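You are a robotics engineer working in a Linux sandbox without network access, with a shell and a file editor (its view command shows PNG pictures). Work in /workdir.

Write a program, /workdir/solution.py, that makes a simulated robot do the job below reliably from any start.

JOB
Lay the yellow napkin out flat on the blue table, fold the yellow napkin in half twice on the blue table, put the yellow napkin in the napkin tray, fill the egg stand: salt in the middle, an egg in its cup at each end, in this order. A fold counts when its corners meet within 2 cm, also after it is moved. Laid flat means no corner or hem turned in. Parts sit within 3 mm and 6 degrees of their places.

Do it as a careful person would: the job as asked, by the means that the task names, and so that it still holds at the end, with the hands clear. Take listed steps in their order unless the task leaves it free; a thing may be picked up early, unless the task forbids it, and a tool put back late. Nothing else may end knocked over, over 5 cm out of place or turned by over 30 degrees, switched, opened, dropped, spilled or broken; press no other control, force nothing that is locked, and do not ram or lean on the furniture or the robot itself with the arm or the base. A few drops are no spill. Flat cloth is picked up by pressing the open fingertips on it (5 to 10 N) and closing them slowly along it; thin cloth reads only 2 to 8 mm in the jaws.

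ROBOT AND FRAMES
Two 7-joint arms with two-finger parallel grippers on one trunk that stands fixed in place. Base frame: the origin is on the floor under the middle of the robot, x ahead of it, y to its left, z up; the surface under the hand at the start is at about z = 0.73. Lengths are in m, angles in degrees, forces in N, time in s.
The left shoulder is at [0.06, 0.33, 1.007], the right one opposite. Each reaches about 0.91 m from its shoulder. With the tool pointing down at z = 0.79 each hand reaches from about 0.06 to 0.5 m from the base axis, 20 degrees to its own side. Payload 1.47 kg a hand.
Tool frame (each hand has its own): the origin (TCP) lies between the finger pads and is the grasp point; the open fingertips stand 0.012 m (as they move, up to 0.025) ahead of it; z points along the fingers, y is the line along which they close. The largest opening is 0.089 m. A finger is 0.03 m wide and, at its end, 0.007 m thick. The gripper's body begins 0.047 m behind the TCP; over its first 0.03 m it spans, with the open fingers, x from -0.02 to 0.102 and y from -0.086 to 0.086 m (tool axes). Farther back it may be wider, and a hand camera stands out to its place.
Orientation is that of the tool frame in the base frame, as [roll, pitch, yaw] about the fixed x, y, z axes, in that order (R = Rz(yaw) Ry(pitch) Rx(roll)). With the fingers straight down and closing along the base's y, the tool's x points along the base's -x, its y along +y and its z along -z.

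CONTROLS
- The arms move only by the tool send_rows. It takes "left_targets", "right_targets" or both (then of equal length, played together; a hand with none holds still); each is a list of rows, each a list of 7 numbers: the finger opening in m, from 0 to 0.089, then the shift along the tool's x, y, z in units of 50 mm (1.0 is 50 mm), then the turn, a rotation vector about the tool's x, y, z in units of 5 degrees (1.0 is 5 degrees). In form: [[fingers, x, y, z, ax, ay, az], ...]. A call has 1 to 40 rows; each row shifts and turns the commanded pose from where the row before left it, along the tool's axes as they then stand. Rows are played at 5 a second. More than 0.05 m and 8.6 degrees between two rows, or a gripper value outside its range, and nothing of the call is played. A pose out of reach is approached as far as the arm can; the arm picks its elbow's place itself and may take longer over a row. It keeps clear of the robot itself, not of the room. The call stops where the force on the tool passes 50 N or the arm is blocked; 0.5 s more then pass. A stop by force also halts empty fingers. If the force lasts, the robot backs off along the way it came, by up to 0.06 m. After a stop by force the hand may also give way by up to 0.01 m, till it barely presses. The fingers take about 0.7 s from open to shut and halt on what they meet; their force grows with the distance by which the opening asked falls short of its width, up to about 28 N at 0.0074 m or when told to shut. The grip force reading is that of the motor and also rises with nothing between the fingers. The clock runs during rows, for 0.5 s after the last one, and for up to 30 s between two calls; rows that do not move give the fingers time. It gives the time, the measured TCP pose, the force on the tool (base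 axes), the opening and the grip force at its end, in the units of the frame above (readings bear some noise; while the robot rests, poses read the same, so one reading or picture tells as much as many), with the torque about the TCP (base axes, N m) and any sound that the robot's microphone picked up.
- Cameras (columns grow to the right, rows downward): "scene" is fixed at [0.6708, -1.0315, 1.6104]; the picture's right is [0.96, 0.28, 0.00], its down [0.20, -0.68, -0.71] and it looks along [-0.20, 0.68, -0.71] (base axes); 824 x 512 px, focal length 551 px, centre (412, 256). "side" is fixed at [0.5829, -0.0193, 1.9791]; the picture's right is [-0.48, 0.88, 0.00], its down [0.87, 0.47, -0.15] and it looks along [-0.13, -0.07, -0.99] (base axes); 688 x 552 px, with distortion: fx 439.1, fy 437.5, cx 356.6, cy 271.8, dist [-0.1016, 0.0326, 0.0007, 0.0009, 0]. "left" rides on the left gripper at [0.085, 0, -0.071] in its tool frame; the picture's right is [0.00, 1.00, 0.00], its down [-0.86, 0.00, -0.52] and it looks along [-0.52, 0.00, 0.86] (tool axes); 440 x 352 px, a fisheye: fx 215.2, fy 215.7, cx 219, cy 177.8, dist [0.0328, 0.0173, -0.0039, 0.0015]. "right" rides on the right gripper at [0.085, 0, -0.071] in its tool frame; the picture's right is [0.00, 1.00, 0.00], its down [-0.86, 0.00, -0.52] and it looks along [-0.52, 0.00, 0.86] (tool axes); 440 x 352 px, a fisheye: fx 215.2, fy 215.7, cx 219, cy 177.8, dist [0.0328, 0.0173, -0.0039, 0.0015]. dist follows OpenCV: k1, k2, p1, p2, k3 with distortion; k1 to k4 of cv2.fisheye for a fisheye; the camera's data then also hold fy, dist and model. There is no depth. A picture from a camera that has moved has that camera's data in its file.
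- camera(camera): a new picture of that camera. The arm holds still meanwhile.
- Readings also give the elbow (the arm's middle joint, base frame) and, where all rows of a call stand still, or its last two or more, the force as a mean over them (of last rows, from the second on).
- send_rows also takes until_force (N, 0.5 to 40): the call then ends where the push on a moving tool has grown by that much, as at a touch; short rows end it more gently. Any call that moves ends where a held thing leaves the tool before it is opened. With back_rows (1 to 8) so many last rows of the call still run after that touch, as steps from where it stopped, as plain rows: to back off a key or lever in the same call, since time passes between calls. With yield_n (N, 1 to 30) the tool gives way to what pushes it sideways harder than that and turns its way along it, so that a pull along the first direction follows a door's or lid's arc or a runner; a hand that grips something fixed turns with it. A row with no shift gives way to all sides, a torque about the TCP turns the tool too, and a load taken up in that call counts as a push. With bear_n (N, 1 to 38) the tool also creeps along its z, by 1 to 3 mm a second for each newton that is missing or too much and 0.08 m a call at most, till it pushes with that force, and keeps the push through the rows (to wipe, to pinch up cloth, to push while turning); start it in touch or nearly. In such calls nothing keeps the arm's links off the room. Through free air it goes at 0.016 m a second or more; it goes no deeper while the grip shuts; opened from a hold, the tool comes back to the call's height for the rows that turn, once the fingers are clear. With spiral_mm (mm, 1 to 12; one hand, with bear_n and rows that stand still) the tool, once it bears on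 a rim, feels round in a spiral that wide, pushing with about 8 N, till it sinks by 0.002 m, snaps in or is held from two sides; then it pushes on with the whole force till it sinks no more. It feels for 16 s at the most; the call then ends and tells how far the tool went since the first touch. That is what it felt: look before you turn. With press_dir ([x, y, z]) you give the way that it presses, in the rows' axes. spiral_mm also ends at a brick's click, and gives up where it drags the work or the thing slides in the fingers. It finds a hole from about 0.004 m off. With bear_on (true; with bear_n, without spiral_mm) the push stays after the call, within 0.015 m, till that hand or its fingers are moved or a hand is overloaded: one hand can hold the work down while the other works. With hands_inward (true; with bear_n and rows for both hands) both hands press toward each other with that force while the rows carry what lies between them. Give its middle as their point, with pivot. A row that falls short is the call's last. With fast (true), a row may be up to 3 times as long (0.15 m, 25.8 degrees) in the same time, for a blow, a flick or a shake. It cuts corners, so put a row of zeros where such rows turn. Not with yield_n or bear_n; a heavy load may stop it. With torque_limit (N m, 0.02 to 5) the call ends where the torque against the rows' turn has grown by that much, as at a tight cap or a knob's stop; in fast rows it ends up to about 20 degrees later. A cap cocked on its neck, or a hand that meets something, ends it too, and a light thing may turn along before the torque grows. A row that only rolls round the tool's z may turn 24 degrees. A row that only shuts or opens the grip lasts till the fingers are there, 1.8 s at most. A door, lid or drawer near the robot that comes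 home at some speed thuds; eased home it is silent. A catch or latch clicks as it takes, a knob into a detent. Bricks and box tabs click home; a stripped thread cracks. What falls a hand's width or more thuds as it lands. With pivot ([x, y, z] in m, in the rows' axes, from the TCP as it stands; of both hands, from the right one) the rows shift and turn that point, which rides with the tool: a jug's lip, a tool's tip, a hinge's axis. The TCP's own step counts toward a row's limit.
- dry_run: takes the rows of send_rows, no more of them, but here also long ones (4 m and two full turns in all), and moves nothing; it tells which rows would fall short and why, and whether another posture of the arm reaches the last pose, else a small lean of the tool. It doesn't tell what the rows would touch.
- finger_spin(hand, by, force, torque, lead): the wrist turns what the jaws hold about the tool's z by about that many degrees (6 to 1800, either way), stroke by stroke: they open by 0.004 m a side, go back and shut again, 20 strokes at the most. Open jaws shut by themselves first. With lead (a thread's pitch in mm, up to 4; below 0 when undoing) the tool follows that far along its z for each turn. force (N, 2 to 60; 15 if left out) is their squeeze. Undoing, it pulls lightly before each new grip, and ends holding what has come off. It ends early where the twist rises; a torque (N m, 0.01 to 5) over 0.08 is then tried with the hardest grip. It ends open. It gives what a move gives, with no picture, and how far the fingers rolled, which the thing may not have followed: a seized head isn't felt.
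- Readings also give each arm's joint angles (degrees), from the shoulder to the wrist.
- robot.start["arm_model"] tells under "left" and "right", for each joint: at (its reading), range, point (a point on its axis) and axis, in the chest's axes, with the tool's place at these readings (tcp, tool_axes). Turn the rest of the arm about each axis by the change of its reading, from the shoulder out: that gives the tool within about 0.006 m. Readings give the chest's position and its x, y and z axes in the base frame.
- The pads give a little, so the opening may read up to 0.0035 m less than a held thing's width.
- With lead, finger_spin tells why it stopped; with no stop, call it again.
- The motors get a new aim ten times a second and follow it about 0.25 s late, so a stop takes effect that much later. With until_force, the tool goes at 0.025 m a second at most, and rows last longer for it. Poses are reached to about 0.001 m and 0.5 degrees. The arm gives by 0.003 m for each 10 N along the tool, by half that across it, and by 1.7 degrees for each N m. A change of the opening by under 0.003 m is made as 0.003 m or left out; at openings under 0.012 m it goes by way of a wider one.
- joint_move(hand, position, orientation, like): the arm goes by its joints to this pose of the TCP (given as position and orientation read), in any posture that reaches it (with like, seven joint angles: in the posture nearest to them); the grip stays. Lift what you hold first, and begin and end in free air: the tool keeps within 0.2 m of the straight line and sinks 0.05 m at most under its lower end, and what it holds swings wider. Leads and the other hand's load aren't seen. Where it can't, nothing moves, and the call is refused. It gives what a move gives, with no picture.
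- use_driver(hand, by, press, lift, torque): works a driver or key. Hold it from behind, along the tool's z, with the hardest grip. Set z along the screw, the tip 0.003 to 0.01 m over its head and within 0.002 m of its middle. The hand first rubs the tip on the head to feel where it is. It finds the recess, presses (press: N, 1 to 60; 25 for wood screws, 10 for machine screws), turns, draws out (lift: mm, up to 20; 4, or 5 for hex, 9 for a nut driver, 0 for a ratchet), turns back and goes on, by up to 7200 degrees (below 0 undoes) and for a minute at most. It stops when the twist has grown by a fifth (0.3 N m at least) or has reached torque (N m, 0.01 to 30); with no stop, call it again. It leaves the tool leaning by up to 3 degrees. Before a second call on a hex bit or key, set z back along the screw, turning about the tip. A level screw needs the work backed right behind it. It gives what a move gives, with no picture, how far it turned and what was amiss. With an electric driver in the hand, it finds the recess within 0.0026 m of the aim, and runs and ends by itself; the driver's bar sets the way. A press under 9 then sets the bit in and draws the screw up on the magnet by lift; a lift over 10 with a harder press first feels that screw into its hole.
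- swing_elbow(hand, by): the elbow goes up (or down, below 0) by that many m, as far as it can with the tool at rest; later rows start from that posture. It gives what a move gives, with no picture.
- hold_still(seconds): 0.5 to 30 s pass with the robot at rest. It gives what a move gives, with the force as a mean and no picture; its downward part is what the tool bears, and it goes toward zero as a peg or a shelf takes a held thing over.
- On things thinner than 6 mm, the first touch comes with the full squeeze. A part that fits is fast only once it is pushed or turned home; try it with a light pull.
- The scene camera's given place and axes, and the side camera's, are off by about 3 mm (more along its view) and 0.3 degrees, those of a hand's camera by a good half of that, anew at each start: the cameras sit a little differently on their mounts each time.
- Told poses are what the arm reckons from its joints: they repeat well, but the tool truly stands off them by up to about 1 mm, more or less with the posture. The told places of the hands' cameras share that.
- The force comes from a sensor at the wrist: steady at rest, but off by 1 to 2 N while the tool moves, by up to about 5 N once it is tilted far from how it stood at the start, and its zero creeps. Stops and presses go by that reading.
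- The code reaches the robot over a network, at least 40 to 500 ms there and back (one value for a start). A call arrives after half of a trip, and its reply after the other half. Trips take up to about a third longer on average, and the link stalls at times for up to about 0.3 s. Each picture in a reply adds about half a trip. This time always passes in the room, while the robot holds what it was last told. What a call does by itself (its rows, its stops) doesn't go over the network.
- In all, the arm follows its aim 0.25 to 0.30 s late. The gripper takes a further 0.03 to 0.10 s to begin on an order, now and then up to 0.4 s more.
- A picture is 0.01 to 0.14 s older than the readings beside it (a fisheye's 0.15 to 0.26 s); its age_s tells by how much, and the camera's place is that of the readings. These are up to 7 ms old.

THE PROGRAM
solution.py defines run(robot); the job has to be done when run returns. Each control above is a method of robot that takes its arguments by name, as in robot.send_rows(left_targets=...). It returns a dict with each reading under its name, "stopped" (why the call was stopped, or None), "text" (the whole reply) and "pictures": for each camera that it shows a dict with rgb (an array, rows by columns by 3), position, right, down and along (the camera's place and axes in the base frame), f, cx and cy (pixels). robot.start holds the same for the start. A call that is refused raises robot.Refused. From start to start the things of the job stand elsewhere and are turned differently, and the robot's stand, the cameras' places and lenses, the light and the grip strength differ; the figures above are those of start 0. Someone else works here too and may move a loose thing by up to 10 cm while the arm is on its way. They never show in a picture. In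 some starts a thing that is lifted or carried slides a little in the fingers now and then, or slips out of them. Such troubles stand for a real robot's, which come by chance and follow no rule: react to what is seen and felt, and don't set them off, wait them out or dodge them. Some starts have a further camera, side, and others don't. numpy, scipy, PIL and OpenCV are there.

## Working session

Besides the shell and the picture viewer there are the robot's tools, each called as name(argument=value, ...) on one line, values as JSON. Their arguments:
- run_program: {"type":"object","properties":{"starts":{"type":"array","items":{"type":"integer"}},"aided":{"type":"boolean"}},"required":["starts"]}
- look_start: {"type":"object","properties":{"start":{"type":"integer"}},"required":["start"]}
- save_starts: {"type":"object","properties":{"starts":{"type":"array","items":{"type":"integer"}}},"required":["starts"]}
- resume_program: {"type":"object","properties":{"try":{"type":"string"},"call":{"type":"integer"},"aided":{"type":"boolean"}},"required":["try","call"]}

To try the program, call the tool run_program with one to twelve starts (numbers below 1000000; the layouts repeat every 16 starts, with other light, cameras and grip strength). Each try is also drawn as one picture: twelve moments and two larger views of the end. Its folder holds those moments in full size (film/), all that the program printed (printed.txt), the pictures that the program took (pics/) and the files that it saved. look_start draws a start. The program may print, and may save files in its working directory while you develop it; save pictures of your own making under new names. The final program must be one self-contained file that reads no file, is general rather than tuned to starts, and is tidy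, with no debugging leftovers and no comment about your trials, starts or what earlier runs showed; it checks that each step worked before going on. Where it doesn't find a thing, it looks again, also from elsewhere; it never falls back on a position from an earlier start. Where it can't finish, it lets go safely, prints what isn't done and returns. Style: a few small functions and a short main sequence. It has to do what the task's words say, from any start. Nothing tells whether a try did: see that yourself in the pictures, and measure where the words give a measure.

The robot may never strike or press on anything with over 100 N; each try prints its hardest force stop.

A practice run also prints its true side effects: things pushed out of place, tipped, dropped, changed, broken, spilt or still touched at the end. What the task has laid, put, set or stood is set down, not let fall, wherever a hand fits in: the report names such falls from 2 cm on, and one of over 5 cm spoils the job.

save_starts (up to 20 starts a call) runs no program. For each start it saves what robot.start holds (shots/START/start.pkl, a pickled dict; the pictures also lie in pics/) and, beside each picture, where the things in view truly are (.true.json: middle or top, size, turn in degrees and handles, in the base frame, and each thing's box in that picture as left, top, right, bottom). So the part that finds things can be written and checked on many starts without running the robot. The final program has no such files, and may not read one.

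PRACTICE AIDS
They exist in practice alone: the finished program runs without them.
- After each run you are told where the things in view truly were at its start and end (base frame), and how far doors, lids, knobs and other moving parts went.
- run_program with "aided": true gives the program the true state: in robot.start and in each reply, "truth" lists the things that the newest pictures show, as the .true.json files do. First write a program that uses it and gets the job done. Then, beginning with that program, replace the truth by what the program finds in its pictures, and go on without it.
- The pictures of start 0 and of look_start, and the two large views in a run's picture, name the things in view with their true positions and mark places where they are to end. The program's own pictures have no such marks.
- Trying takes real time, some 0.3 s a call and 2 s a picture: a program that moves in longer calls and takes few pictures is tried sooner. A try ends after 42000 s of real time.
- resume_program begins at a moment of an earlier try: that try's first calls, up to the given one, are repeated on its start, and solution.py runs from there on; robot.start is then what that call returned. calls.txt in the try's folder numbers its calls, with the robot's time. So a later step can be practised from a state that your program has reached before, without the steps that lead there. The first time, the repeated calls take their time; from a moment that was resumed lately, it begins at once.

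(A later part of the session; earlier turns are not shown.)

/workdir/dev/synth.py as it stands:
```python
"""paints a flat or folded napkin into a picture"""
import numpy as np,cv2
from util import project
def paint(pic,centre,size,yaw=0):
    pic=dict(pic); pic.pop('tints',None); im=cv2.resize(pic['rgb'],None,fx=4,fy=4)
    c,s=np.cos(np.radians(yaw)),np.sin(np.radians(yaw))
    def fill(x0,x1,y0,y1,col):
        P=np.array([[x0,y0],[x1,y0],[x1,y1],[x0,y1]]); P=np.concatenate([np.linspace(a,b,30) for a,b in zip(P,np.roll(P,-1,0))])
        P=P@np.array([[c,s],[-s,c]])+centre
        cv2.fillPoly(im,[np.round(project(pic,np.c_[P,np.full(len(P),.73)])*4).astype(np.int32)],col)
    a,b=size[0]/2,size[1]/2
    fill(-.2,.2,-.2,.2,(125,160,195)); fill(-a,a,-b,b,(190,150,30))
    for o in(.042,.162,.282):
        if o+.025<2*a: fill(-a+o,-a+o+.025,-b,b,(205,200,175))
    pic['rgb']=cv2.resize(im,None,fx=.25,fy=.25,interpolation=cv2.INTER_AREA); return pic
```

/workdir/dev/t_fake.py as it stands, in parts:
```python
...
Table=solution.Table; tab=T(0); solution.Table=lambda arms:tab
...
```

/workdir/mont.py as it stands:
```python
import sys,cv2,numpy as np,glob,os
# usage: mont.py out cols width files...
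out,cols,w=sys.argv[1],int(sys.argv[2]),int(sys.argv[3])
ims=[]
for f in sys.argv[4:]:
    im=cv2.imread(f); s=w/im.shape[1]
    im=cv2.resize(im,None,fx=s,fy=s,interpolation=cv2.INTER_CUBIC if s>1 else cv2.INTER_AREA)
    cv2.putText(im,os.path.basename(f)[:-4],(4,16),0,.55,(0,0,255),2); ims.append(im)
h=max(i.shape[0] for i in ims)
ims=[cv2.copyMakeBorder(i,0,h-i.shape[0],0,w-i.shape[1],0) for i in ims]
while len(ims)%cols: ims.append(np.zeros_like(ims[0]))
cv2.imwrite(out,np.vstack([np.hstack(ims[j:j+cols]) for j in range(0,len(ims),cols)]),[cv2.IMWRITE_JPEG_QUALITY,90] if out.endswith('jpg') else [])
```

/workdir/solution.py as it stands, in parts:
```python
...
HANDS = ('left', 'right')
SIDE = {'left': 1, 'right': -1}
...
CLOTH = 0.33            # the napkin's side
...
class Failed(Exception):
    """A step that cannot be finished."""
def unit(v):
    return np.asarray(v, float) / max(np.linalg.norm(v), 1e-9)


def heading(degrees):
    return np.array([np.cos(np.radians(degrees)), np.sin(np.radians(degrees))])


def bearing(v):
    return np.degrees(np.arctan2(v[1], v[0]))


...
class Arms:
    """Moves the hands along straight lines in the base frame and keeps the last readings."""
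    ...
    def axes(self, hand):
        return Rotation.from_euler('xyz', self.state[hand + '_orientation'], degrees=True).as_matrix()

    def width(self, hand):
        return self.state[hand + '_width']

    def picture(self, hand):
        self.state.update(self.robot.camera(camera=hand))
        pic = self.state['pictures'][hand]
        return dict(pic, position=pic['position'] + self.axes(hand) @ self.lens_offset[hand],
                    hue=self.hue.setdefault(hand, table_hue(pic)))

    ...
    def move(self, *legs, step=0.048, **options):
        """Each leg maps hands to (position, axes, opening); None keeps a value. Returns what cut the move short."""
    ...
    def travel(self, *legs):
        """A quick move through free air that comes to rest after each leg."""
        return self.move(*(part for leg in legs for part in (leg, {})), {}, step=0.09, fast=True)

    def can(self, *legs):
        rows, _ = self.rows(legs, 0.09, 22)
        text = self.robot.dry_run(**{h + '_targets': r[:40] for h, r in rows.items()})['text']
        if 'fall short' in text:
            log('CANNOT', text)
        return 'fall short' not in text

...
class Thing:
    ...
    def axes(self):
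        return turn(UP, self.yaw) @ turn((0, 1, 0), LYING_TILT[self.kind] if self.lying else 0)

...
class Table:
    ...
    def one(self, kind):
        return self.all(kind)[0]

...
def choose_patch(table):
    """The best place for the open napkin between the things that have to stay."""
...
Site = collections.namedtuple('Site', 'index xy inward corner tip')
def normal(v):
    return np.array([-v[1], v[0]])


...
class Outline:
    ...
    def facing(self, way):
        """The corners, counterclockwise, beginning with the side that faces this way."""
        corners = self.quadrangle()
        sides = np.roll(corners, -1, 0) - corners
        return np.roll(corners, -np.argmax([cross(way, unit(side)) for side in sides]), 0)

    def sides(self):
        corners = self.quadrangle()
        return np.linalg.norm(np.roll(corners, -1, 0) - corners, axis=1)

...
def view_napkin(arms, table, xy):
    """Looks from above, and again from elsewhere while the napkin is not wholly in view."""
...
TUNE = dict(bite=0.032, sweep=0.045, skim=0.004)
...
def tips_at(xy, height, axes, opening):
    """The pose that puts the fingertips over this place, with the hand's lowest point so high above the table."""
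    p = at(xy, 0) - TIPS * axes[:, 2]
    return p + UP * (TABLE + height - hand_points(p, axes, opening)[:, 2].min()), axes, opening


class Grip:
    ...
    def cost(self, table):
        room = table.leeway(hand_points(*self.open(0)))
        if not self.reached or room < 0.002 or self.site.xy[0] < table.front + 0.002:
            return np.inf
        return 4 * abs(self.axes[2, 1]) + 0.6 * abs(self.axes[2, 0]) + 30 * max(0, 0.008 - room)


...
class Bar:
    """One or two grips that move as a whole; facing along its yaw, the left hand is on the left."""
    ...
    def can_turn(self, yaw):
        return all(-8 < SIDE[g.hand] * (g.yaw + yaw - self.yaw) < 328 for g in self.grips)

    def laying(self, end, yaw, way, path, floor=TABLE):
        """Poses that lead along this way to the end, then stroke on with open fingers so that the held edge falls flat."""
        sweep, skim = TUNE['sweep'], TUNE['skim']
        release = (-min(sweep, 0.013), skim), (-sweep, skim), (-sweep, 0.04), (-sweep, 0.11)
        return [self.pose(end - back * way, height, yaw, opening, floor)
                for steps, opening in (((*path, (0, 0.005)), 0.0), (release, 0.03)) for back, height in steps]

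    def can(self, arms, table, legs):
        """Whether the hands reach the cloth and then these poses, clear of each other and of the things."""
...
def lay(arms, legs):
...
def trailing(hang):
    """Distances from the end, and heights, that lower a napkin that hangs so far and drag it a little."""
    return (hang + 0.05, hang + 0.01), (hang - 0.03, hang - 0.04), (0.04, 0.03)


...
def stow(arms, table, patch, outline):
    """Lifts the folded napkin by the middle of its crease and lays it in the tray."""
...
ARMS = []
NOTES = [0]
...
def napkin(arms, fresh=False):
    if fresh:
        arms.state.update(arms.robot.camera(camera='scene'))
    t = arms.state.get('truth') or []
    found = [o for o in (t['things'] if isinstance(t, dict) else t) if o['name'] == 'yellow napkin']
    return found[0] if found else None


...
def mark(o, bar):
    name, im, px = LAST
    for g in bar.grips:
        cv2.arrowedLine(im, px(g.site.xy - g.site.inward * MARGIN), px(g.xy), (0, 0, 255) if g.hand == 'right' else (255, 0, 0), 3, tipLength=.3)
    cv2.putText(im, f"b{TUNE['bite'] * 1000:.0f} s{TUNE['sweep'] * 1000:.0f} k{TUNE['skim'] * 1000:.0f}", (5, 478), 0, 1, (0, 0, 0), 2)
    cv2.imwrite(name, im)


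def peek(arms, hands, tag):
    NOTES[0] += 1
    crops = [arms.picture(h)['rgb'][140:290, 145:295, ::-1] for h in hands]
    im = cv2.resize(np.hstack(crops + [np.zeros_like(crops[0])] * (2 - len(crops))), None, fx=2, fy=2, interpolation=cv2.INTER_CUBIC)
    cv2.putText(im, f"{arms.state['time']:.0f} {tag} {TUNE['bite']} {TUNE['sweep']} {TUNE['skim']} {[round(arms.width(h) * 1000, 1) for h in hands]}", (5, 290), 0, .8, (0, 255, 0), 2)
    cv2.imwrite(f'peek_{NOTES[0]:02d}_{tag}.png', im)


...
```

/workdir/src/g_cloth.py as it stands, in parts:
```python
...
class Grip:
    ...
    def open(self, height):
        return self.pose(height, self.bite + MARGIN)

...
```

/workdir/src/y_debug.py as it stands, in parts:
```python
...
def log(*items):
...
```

View /workdir/v/m.jpg

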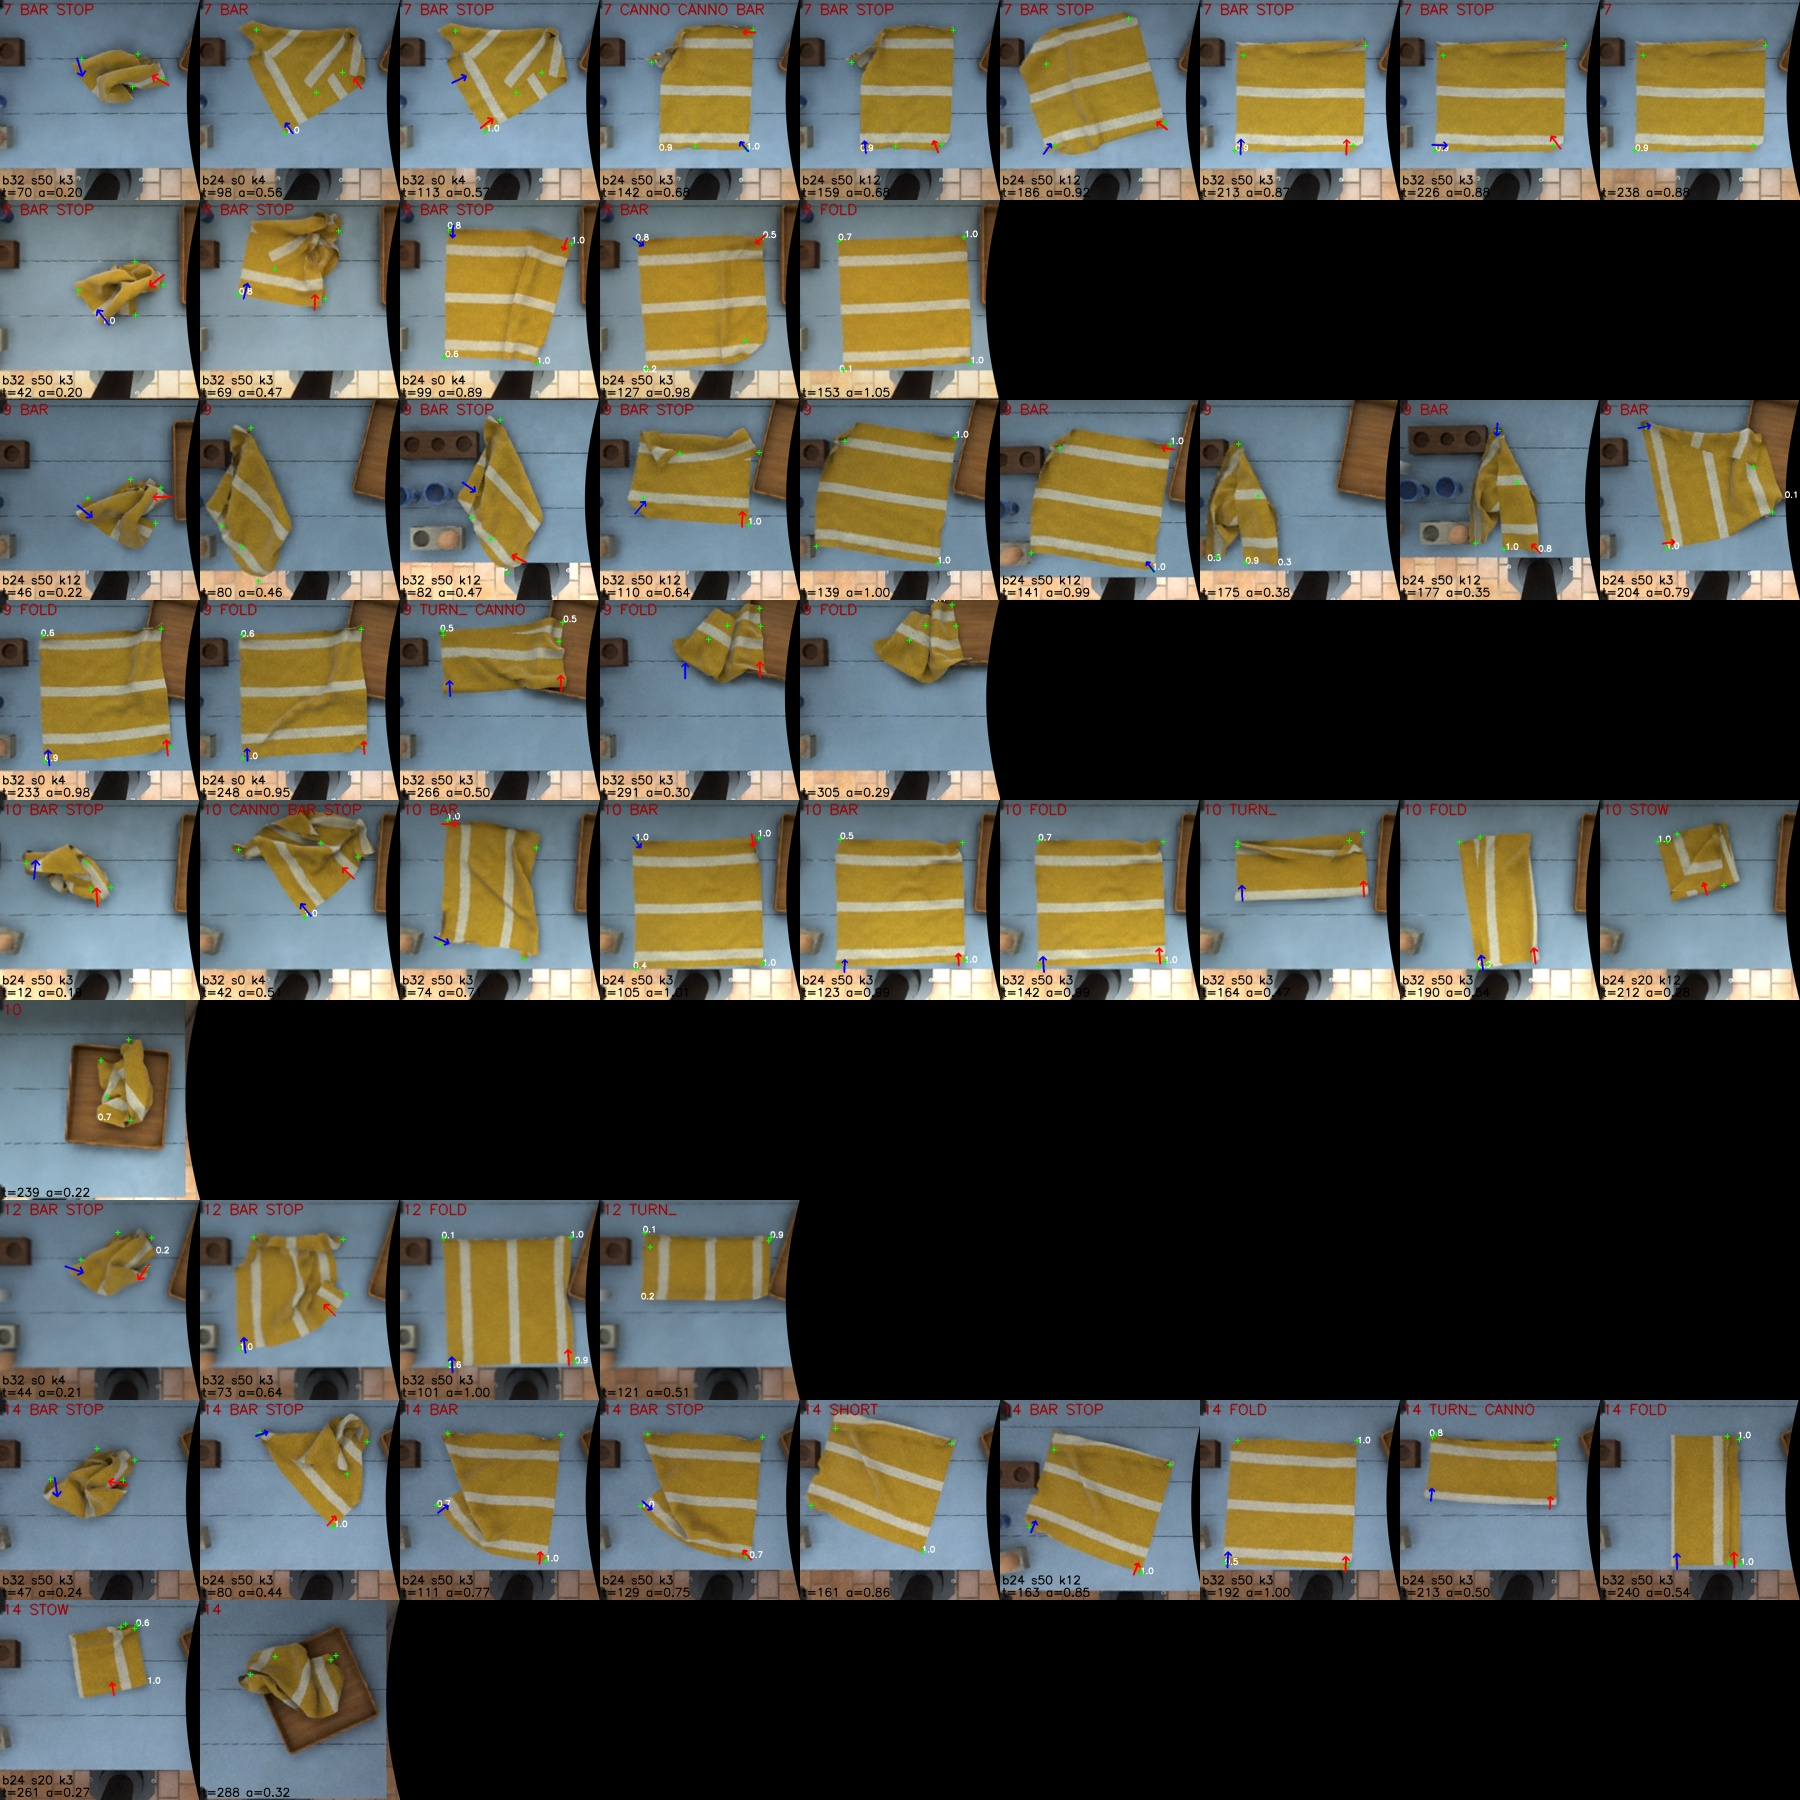

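```bash
cd /workdir; ls runs/014_start0 | tr '\n' ' '; python3 mont.py v/m.jpg 3 600 runs/014_start0/peek_2[0-9]* runs/014_start0/peek_3[0-9]*
```

```text
calls.txt film film.png log.txt nap_03.png nap_07.png nap_11.png nap_12.png nap_13.png nap_14.png nap_15.png nap_19.png nap_23.png nap_27.png nap_31.png nap_35.png peek_04_lift.png peek_05_laid.png peek_06_open.png peek_08_lift.png peek_09_laid.png peek_10_open.png peek_16_lift.png peek_17_laid.png peek_18_open.png peek_20_lift.png peek_21_laid.png peek_22_open.png peek_24_lift.png peek_25_laid.png peek_26_open.png peek_28_lift.png peek_29_laid.png peek_30_open.png peek_32_lift.png peek_33_laid.png peek_34_open.png pics printed.txt solution.py thing_01.png thing_02.png 
```

View /workdir/v/m.jpg

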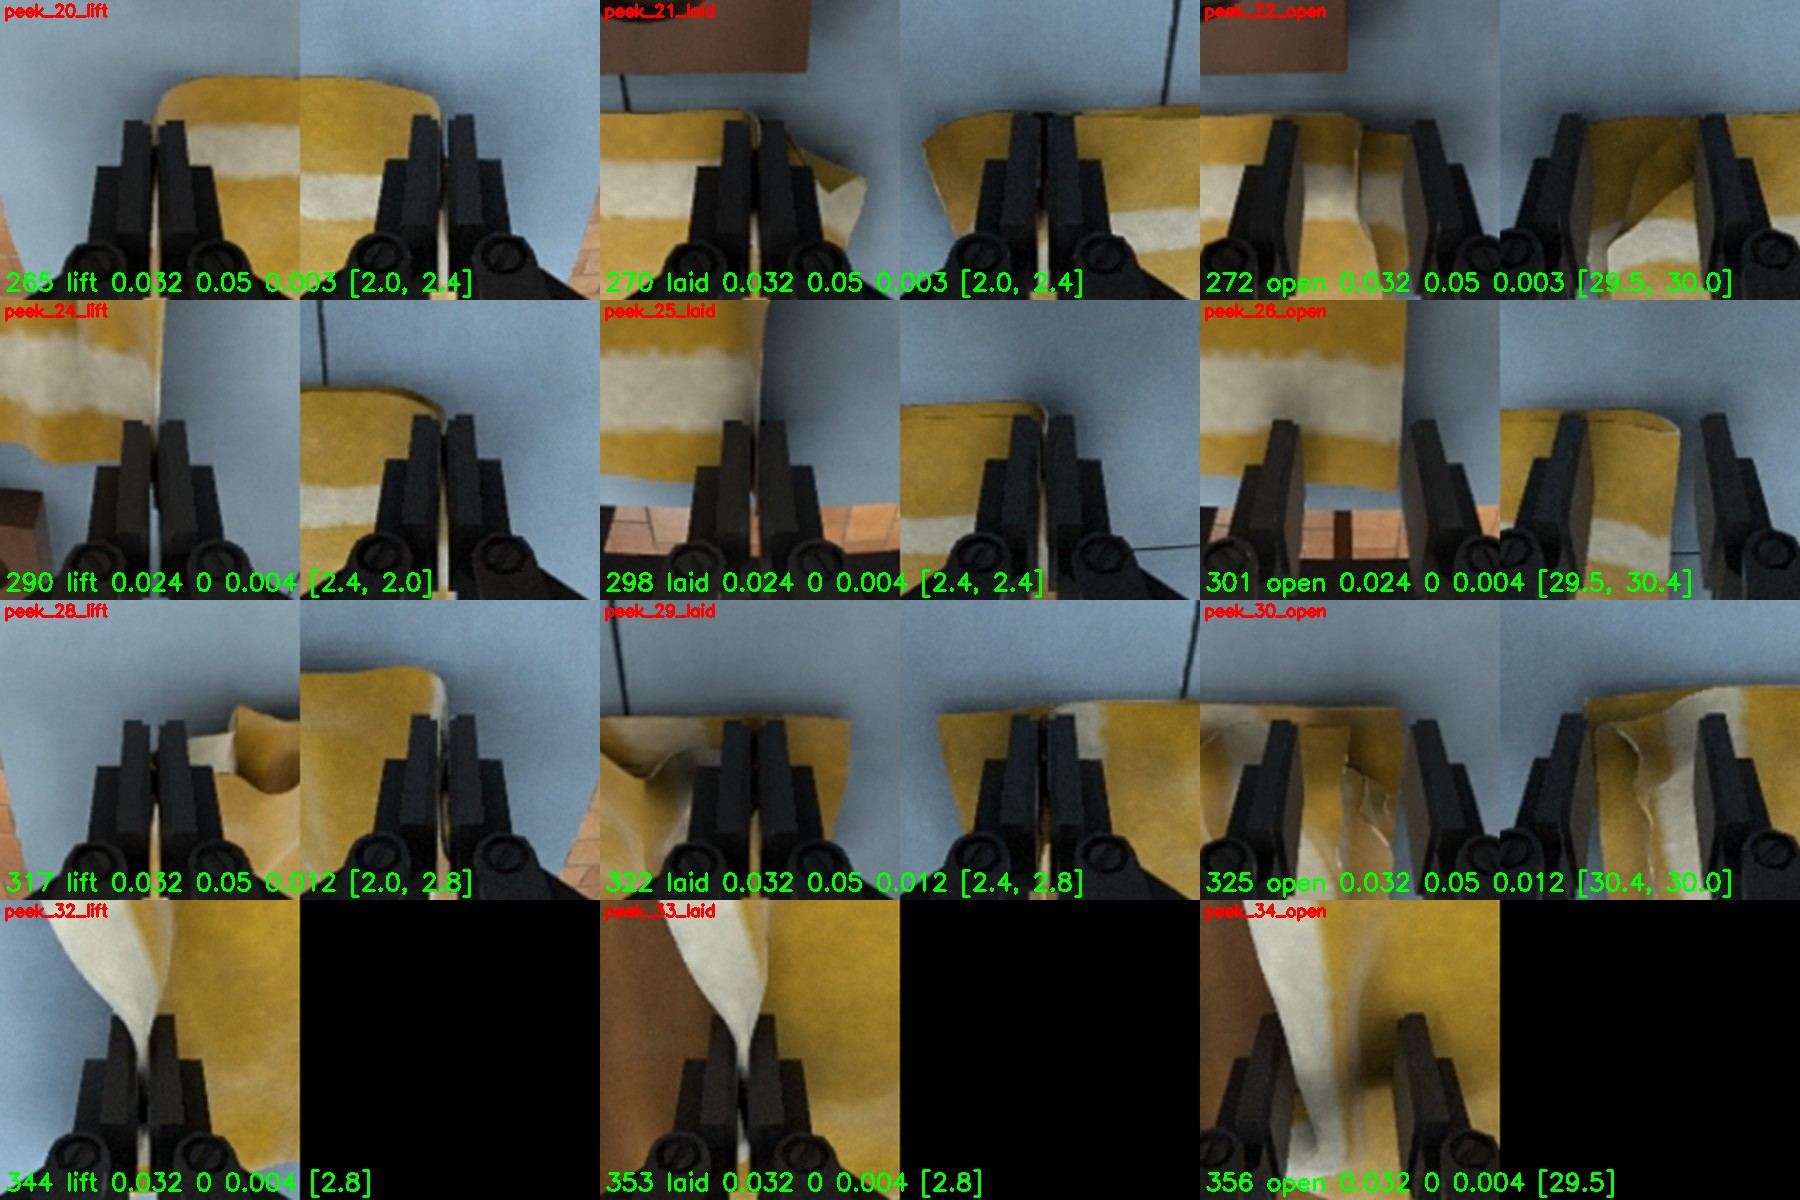

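```bash
cd /workdir; cat > dev/opens.py <<'E'
"""table of all releases: variant, widths and the true corners nearest to where the grips ended"""
import sys,re,glob,ast,numpy as np
for d in sys.argv[1:]:
    L=open(d+'/log.txt').read().split('\n'); kind=None
    for k,l in enumerate(L):
        w=l.split()
        if len(w)<2: continue
        if w[1] in('BAR','FOLD','TURN_ROUND','STOW'): kind=w[1]; info=l
        if w[1]=='pinch':
            t=ast.literal_eval(l[l.index('{'):l.index('}')+1]); widths=l[l.rindex('['):]
            nv=next((x for x in L[k:] if ' view ' in x),None)
            if not nv or 'own=' not in nv: continue
            own=np.array(ast.literal_eval(nv[nv.index('own=')+4:nv.index(' top=')]))
            if '0.0,' in widths or ' 0.0]' in widths or widths=='[0.0]': continue
            if kind=='BAR':
                if 'whole' not in info: continue
                far=own[np.argsort(-own[:,0])[:2]]; near=own[np.argsort(own[:,0])[:2]]
                far=far[np.argsort(-far[:,1])]; near=near[np.argsort(-near[:,1])]
                print(d[-2:],nv.split()[2],'spread',t['bite'],t['sweep'],t['skim'],widths,info[info.index('flip'):],'len',np.round(np.linalg.norm((far-near)[:,:2],axis=1)*1000),'w',round(np.linalg.norm((far[0]-far[1])[:2])*1000),'z',np.round((far[:,2]-.73)*1000))
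            elif kind=='FOLD':
                o=own[np.argsort(-own[:,1])]
                print(d[-2:],nv.split()[2],'fold',t['bite'],t['sweep'],t['skim'],widths,np.round((o[0]-o[1])*1000),np.round((o[2]-o[3])*1000),np.round((o[:,2]-.73)*1000))
E
python3 dev/opens.py runs/014_* | sort -k3,3 -k5,5 -k4,4
```

```text
t9 35 fold 0.024 0 0.004 [0.0019, 0.0015] [ 13.   3. -18.] [-49.  10.   1.] [ 1. 19.  8.  7.]
t4 15 fold 0.024 0.05 0.003 [0.0019, 0.0016] [  8.   0. -12.] [-26.  20.  14.] [ 1. 13. 15.  1.]
10 21 fold 0.032 0.05 0.003 [0.0021, 0.0018] [-12.   2.  18.] [-21.  34.  -6.] [19.  1.  2.  8.]
10 29 fold 0.032 0.05 0.003 [0.0063, 0.0021] [ -1.  24. -16.] [134. 122.  -8.] [ 1. 17.  4. 12.]
12 14 fold 0.032 0.05 0.003 [0.0021, 0.0017] [37. 13. -2.] [-9.  6. -2.] [12. 14.  4.  6.]
14 25 fold 0.032 0.05 0.003 [0.0024, 0.0024] [-8.  9. 13.] [-15.   8.  10.] [16.  3. 11.  1.]
14 33 fold 0.032 0.05 0.003 [0.0024, 0.0016] [-8. 12. -1.] [-9.  6. 17.] [ 6.  7. 20.  3.]
t0 23 fold 0.032 0.05 0.003 [0.002, 0.0024] [-10.   8.   3.] [-31.  13.   6.] [15. 12. 15.  9.]
t0 31 fold 0.032 0.05 0.012 [0.002, 0.0028] [13.  5. -2.] [ 5.  2. -7.] [ 6.  8. 12. 19.]
t1 24 fold 0.032 0.05 0.012 [0.0023, 0.0023] [  3.   2. -13.] [-14.   7.  15.] [ 1. 14. 16.  1.]
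t2 25 fold 0.032 0.05 0.003 [0.0016, 0.0021] [ 21.   3. -12.] [17.  4. -7.] [ 1. 13.  9. 16.]
t3 30 fold 0.032 0.05 0.003 [0.0015, 0.0025] [ 25.   2. -17.] [-15.   9.   4.] [ 1. 18. 14. 10.]
t5 31 fold 0.032 0.05 0.012 [0.002, 0.0016] [76.  4.  7.] [ 1.  7. 19.] [ 9.  2. 21.  2.]
t1 14 spread 0.024 0 0.004 [0.0016, 0.002] flip [0.8, 0.7] len [329. 275.] w 287 z [4. 2.]
t8 14 spread 0.024 0 0.004 [0.0015, 0.0019] flip [-1.0, -1.0] len [332. 272.] w 327 z [11.  1.]
t5 17 spread 0.032 0 0.004 [0.002, 0.0016] flip [0.7, 0.6] len [260. 241.] w 295 z [ 6. 26.]
14 10 spread 0.024 0.05 0.003 [0.0032, 0.0016] flip [0.9, 1.0] len [188. 330.] w 295 z [7. 8.]
14 16 spread 0.024 0.05 0.003 [0.0019, 0.0019] flip [-0.3, 0.4] len [211. 292.] w 303 z [1. 7.]
t5 21 spread 0.024 0.05 0.003 [0.0016, 0.002] flip [-0.7, -0.7] len [261. 245.] w 289 z [ 2. 11.]
t8 18 spread 0.024 0.05 0.003 [0.0012, 0.0019] flip [-0.6, -0.6] len [334. 328.] w 325 z [6. 1.]
t9 20 spread 0.024 0.05 0.012 [0.0015, 0.0303] flip [0.7, 1.0] len [299. 177.] w 144 z [17. 15.]
t9 25 spread 0.024 0.05 0.012 [0.0015, 0.0022] flip [-0.4, -0.4] len [320. 127.] w 298 z [23.  9.]
t9 29 spread 0.024 0.05 0.003 [0.0015, 0.0019] flip [1.0, 1.0] len [327. 309.] w 308 z [ 1. 35.]
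10 13 spread 0.032 0.05 0.003 [0.0021, 0.0024] flip [-0.9, -1.0] len [333. 325.] w 319 z [ 1. 15.]
t2 21 spread 0.032 0.05 0.003 [0.0021, 0.0016] flip [0.7, 0.7] len [330. 326.] w 312 z [ 1. 11.]
t3 26 spread 0.032 0.05 0.003 [0.0029, 0.0025] flip [1.0, 1.0] len [320. 331.] w 318 z [ 1. 10.]
t5 25 spread 0.032 0.05 0.003 [0.0023, 0.0023] flip [1.0, 1.0] len [261. 326.] w 328 z [10.  1.]
```

```bash
cd /workdir; python3 mont.py v/m.jpg 3 640 runs/014_start1/peek_2[123]* runs/014_start2/peek_2[234]* runs/014_start3/peek_2[789]* runs/014_start4/peek_1[234]* runs/014_start12/peek_1[123]*
```

```text
(no output)
```

View /workdir/v/m.jpg

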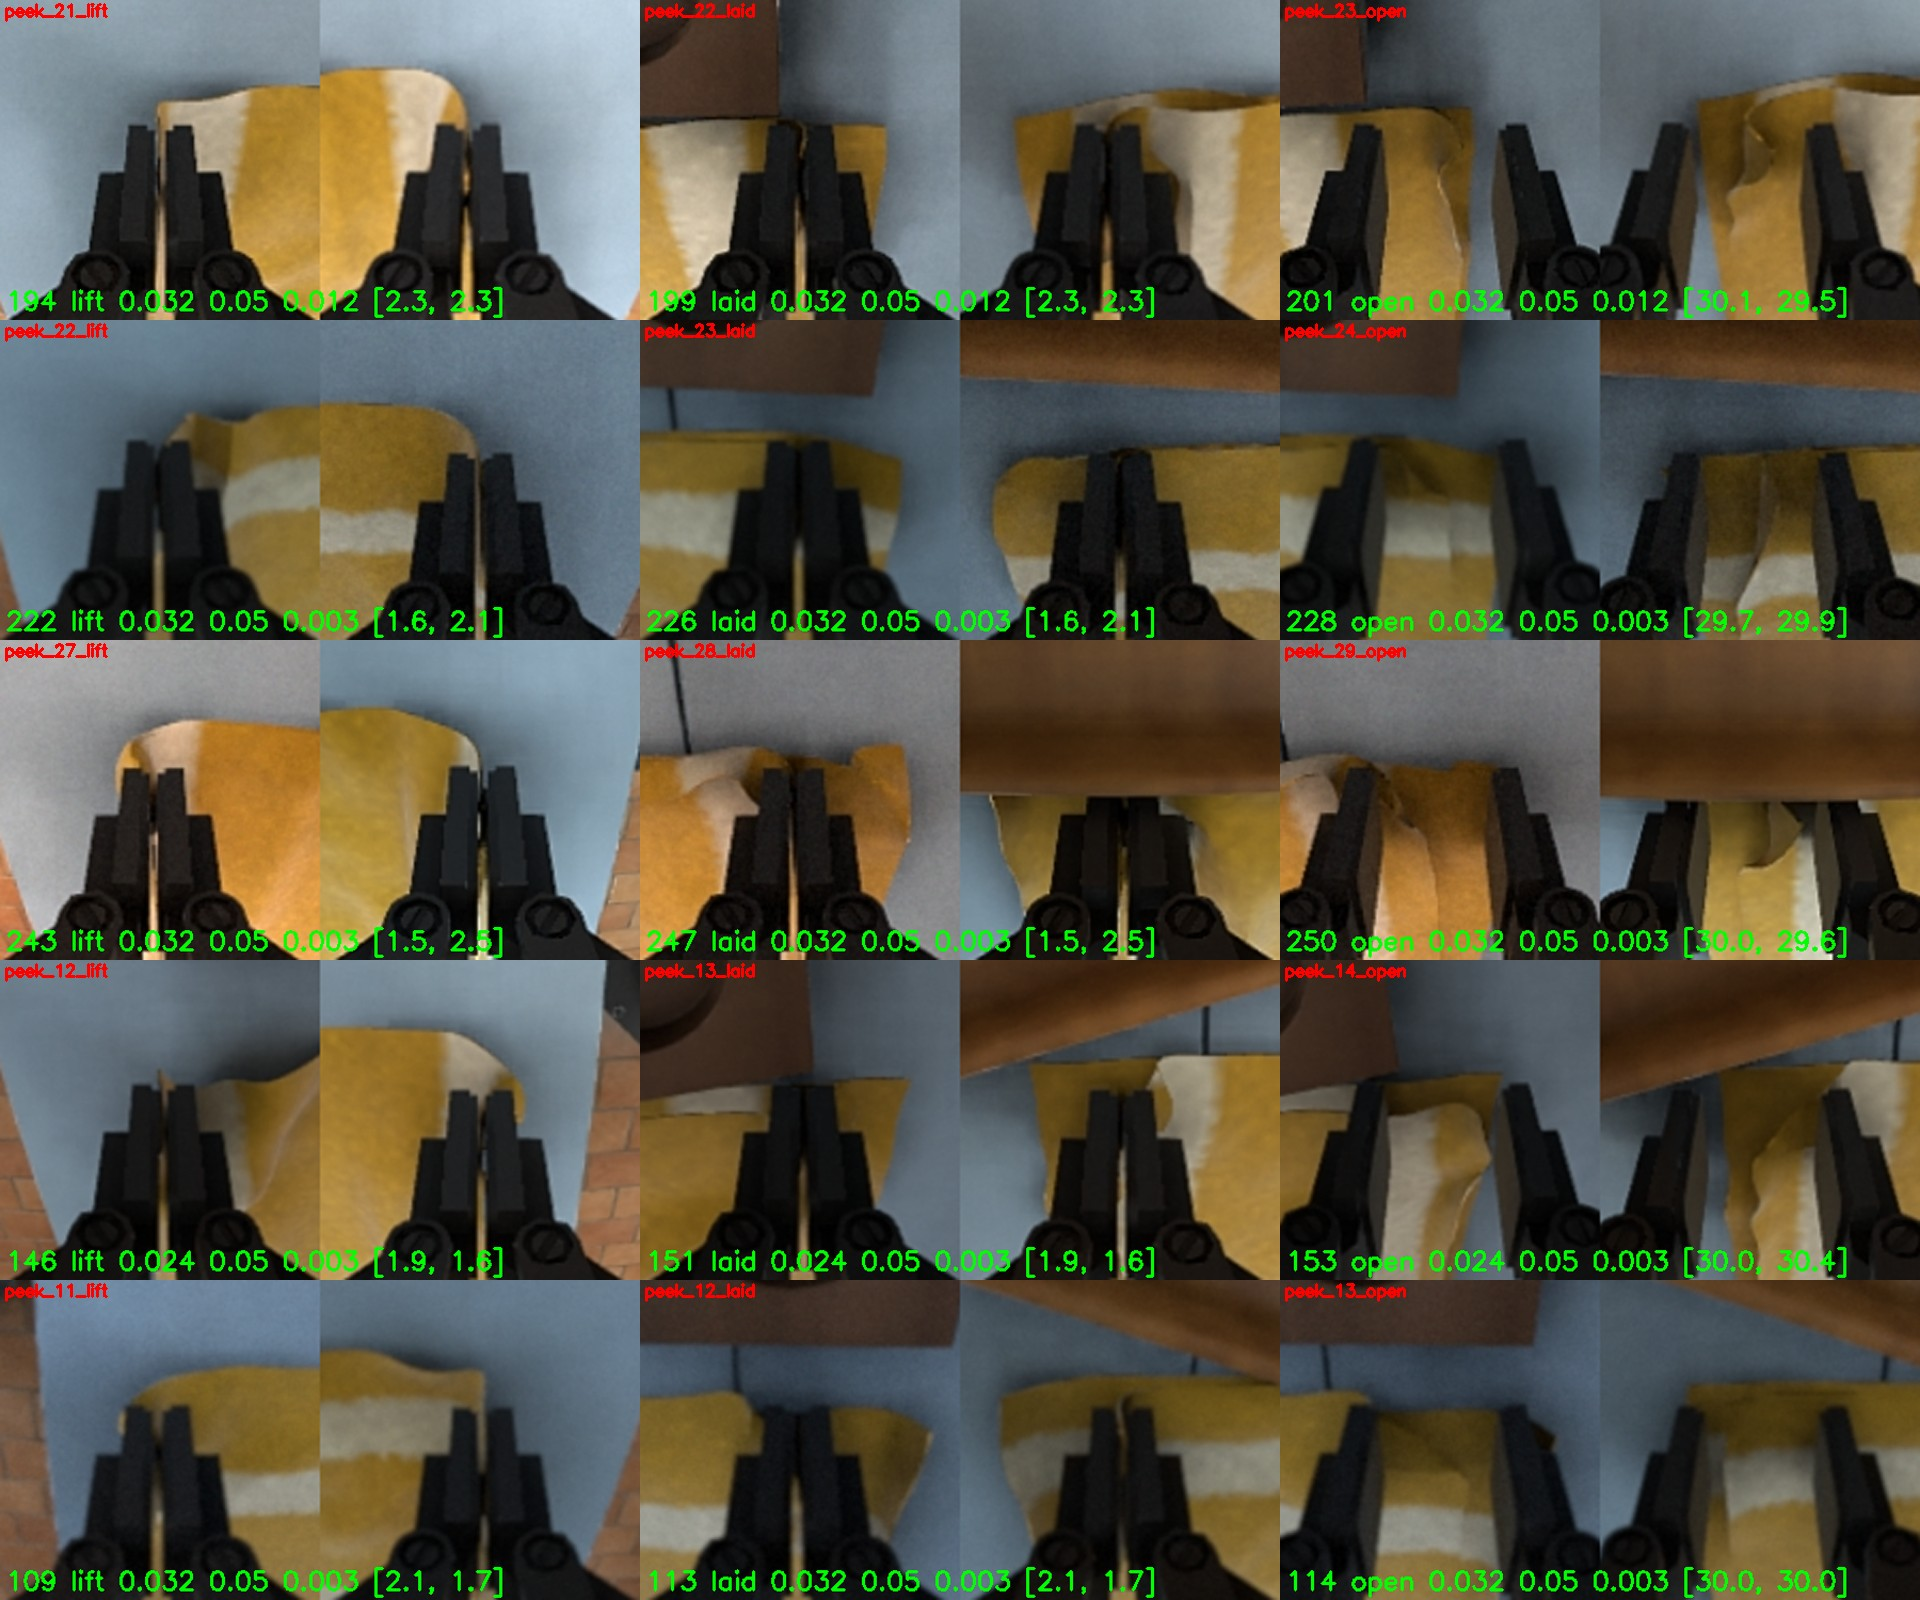

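```bash
cd /workdir
for s in 12 8 4; do echo == $s; grep -n -E "^ *[0-9]+" runs/014_start$s/calls.txt | awk -v s=$s '1' | grep -E "camera" | tail -14 | cut -c1-100; done; cat dev/t_fake.py | head -60
```

```text
== 12
49:49 82.9 s camera
52:52 88.4 s camera
54:54 93.1 s camera
55:55 93.3 s camera
57:57 94.8 s camera
58:58 95.0 s camera
61:61 100.9 s camera
67:67 108.8 s camera
68:68 109.0 s camera
70:70 112.7 s camera
71:71 112.9 s camera
73:73 114.4 s camera
74:74 114.7 s camera
77:77 121.0 s camera
== 8
71:71 114.1 s camera
73:73 119.5 s camera
74:74 119.6 s camera
76:76 121.0 s camera
77:77 121.1 s camera
80:80 127.3 s camera
86:86 137.1 s camera
87:87 137.2 s camera
90:90 142.3 s camera
92:92 146.9 s camera
93:93 147.0 s camera
95:95 148.4 s camera
96:96 148.5 s camera
99:99 153.5 s camera
== 4
80:80 146.5 s camera
81:81 146.9 s camera
83:83 151.1 s camera
84:84 151.5 s camera
86:86 153.4 s camera
87:87 153.8 s camera
90:90 159.1 s camera
96:96 169.1 s camera
97:97 169.5 s camera
100:100 177.4 s camera
101:101 177.8 s camera
103:103 179.6 s camera
104:104 179.9 s camera
107:107 185.3 s camera
import sys,os,time,glob
sys.path.insert(0,'/workdir'); sys.path.insert(0,'/workdir/dev')
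os.makedirs('/tmp/fk',exist_ok=True); os.chdir('/tmp/fk'); os.system('rm -f /tmp/fk/*')
from fake import Fake
from util import load
from synth import paint
import solution
fs=[load(f) for f in sorted(glob.glob('/workdir/runs/005_start0/pics/*_right.png'))[2:]]
pics=[fs[0],fs[2],paint(fs[2],(.453,-.188),(.324,.33),3),paint(fs[2],(.535,-.188),(.165,.33),3),paint(fs[2],(.453,-.188),(.33,.165),3),paint(fs[2],(.535,-.188),(.165,.167),3),paint(fs[2],(.43,-.45),(.165,.167),3)]
solution.calibrate=solution.clear_patch=lambda *a:0
import t_room
def T(arms):
    t=t_room.table(0); t.things=[x for x in t.things if x.kind in solution.BLOCKS or x.xy[1]>.1]; return t
Table=solution.Table; tab=T(0); solution.Table=lambda arms:tab
t=time.time()
try: solution.run(Fake(0,pics))
finally: print(time.time()-t); os.system("sed 's/own=.*//' log.txt | cut -c1-250 | tail -%s"%(sys.argv[1] if len(sys.argv)>1 else 30))
```

```bash
cd /workdir; cat > x.sh <<'E'
cat src/[a-y]_*.py "$@" > solution.py; python3 -c "import solution"
E
cat > exp/lib2.py <<'E'


class Pleat(Grip):
    """A pinch with both fingers on the cloth, which gathers it evenly from both sides."""

    def __init__(self, hand, site, yaw, bite):
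        super().__init__(hand, site, yaw, 0)
        self.bite = bite

    def pose(self, height, opening):
        low_corner = self.axes[:2, 0] * np.clip(-0.03 * self.axes[2, 0], -0.01, 0.01)
        return tips_at(self.xy - low_corner, height, self.axes, opening)

    def open(self, height):
        return self.pose(height, 2 * self.bite)


def truth(arms, tag):
    n = napkin(arms, True)
    log('TRUTH', tag, n)
    return np.array(n['own_corners'])


def shot(arms, hand, tag):
    NOTES[0] += 1
    im = cv2.resize(arms.picture(hand)['rgb'][20:290, 70:370, ::-1], None, fx=2, fy=2, interpolation=cv2.INTER_CUBIC)
    cv2.imwrite(f'shot_{NOTES[0]:02d}_{tag}.png', im)


def gather(arms, grips, force=6, rows=5):
    hands, each = [g.hand for g in grips], lambda pose: {g.hand: pose(g) for g in grips}
    arms.travel(each(lambda g: g.open(0.12)))
    arms.move(each(lambda g: g.open(0.02)), {**each(lambda g: g.open(0.004)), 'step': 0.009})
    arms.move({'rows': 3}, {'rows': rows, **each(lambda g: g.pose(0.004, 0.0))}, bear_n=force)
    widths = [arms.width(h) for h in hands]
    peek(arms, hands, 'shut')
    arms.move(each(lambda g: g.pose(0.03, 0.0)), step=0.012)
    log('gather', [(g.hand[0], np.round(g.xy, 3).tolist(), round(g.yaw)) for g in grips], widths, [arms.width(h) for h in hands])
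    peek(arms, hands, 'lift')


def mid_bars(table, outline, patch, inset, bite):
    a, b, c, d = outline.facing(-patch.away)
    left, right = (a + d) / 2, (b + c) / 2
    along = unit(right - left)
    sites = [Site(0, xy, normal(along), 0.0, 0.0) for xy in (left + inset * along, right - inset * along)]
    options = [[Pleat(h, s, yaw, bite) for yaw in SIDE[h] * ((SIDE[h] * (bearing(s.inward) + 90) + 5) % 180 - 5 + np.array([180, 0]))]
               for h, s in zip(HANDS, sites)]
    return [Bar([l, r]) for l, r in itertools.product(*options) if l.cost(table) + r.cost(table) < np.inf]


def halve(arms, table, patch, outline, turns, inset=0.02, bite=0.02, force=6):
    for bar, (angle, sign) in itertools.product(mid_bars(table, outline, patch, inset, bite), turns):
        yaw, hang = patch.yaw + angle, CLOTH / 2 - bite
        way = sign * heading(yaw)
        end = patch.centre + way * (hang - CLOTH / 4)
        legs = bar.laying(end, yaw, way, trailing(hang))
        if bar.can_turn(yaw) and bar.can(arms, table, legs):
            mark(outline, bar)
            log('HALVE', angle, sign)
            gather(arms, bar.grips, force)
            arms.move(bar.pose(bar.middle, hang + 0.02, bar.yaw), step=0.02)
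            truth(arms, 'up')
            arms.move(bar.pose(end - (hang + 0.05) * way, hang + 0.02, yaw), {'rows': 2}, step=0.03)
            truth(arms, 'turned')
            lay(arms, legs)
            return True
    raise Failed('no room')


def start(robot):
    arms = Arms(robot)
    ARMS.append(arms)
    table = Table(arms)
    return arms, table, choose_patch(table)


def run(robot):
    try:
        main(*start(robot))
    except Exception:
        import traceback
        log(*traceback.format_exc().split('\n')[-8:])
E
cat > exp/e15.py <<'E'


def main(arms, table, patch):
    TUNE.update(sweep=0.0, skim=0.005)
    outline = view_napkin(arms, table, patch.centre)
    halve(arms, table, patch, outline, [(90, -1), (-90, -1)])
    outline = view_napkin(arms, table, patch.centre)
    halve(arms, table, patch, outline, [(0, -1)])
    outline = view_napkin(arms, table, patch.centre)
    TUNE['bite'] = 0.032
    stow(arms, table, patch, outline)
    view_napkin(arms, table, table.one('tray').xy)
E
sh x.sh exp/lib2.py exp/e15.py; sed -i 's/pics=\[fs\[0\],fs\[2\],paint/pics=([] if os.environ.get("FLAT") else [fs[0],fs[2]])+[paint/' dev/t_fake.py; FLAT=1 python3 dev/t_fake.py 30
```

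```text
   4.0 view 1 0.981 [0.33, 0.324, 0.33, 0.324] [1.0, 1.0, 2.0, 1.0] 
   4.0 HALVE -90 -1
  12.6 gather [('l', [0.446, -0.044], 273), ('r', [0.461, -0.333], -87)] [0.002, 0.002] [0.002, 0.002]
  15.8 TRUTH up 
  20.2 TRUTH turned 
  30.4 view 6 0.500 [0.329, 0.165, 0.331, 0.165] [1.0, 2.0, 2.0, 2.0] 
  30.4 HALVE 0 -1
  38.0 gather [('l', [0.528, -0.043], 273), ('r', [0.543, -0.333], -267)] [0.002, 0.002] [0.002, 0.002]
  41.2 TRUTH up 
  43.0 TRUTH turned 
  52.6 view 11 0.499 [0.164, 0.33, 0.165, 0.33] [1.0, 1.0, 2.0, 2.0] 
  62.0 pinch {'bite': 0.032, 'sweep': 0.0, 'skim': 0.005} [('r', [0.32, -0.195], -87, [0.0, 0.0])] [0.002] [0.002]
  77.2 view 15 0.130 [0.09, 0.165, 0.082, 0.165] [1.0, 1.0, 2.0, 1.0] 
  79.4 view 16 0.517 [0.215, 0.225, 0.307, 0.182] [0.0, 10.0, 6.0, 3.0] 
2.1427643299102783
```

```bash
cd /workdir; sed -i "s/    return np.array(n\['own_corners'\])/    return np.array(n['own_corners']) if n else None/" exp/lib2.py; sh x.sh exp/lib2.py exp/e15.py; grep -E " 13[78]\.[0-9] s" runs/014_start4/calls.txt; grep -E " 18[56]\.[0-9] s" runs/014_start1/calls.txt;  grep -E " 10[456]\.[0-9] s" runs/014_start10/calls.txt; nproc
```

```text
73 137.7 s send_rows
74 137.9 s camera
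75 138.7 s dry_run
109 185.8 s send_rows
110 186.1 s camera
64 104.8 s send_rows
65 105.0 s camera
66 106.9 s dry_run
2
```

resume_program(try="014_start12", call=61, aided=true)

```text
start 12: the program ran to its end; ended at 120 s after 11 calls; force stops 0; side effects: none; picture: runs/015_start12/film.png
truly, at the start (base frame, m): yellow napkin middle [0.696, -0.058, 0.748], its own corners [[0.765, -0.05, 0.731], [0.751, -0.138, 0.738], [0.677, -0.128, 0.738], [0.694, 0.047, 0.731]], 20% lying open; blue table top [0.701, -0.065, 0.73], turned -90.0 degrees; tray top [0.678, -0.331, 0.736], turned -109.0 degrees; egg cup middle [0.597, 0.397, 0.753], turned 177.0 degrees; boiled egg middle [0.516, 0.381, 0.758], turned -133.0 degrees; egg cup middle [0.755, 0.12, 0.753], turned 128.0 degrees; boiled egg middle [0.442, 0.225, 0.758], turned -25.0 degrees; salt shaker middle [0.603, 0.241, 0.76], turned 26.0 degrees; pulp egg holder middle [0.5, 0.27, 0.74], turned -90.0 degrees; napkin tray middle [0.678, -0.331, 0.744], turned -109.0 degrees
truly, at the end (base frame, m): yellow napkin middle [0.59, -0.027, 0.732], its own corners [[0.75, 0.144, 0.742], [0.752, -0.188, 0.738], [0.428, -0.199, 0.736], [0.422, 0.13, 0.731]], 94% lying open; blue table top [0.701, -0.065, 0.73], turned -90.0 degrees; tray top [0.678, -0.331, 0.736], turned -109.0 degrees; egg cup middle [0.597, 0.397, 0.753], turned 177.0 degrees; boiled egg middle [0.516, 0.381, 0.758], turned -133.0 degrees; egg cup middle [0.616, 0.319, 0.753], turned 98.0 degrees; boiled egg middle [0.442, 0.225, 0.758], turned -25.0 degrees; salt shaker middle [0.603, 0.241, 0.76], turned 26.0 degrees; napkin tray middle [0.678, -0.331, 0.744], turned -109.0 degrees; egg stand middle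 [0.715, 0.27, 0.74], turned -90.0 degrees; terrace window handle middle [0.925, -0.378, 1.349], turned to 0.0 degrees (shut 0.0, open 90.0); pulp egg holder middle [0.5, 0.27, 0.74], turned -90.0 degrees
truly, parts that move: terrace window handle turns from 0 (shut) to 90 (open) degrees: 0 at the start, 0 to 0 on the way, 0 at the end; radio tuning knob turns from 0 (shut) to 270 (open) degrees: 0 at the start, 0 to 0 on the way, 0 at the end; radio volume knob turns from 0 (shut) to 270 (open) degrees: 0 at the start, 0 to 0 on the way, 0 at the end; coaster drawer slides from 0 (shut) to 328 (open) mm: 0 at the start, 0 to 0 on the way, 0 at the end
```

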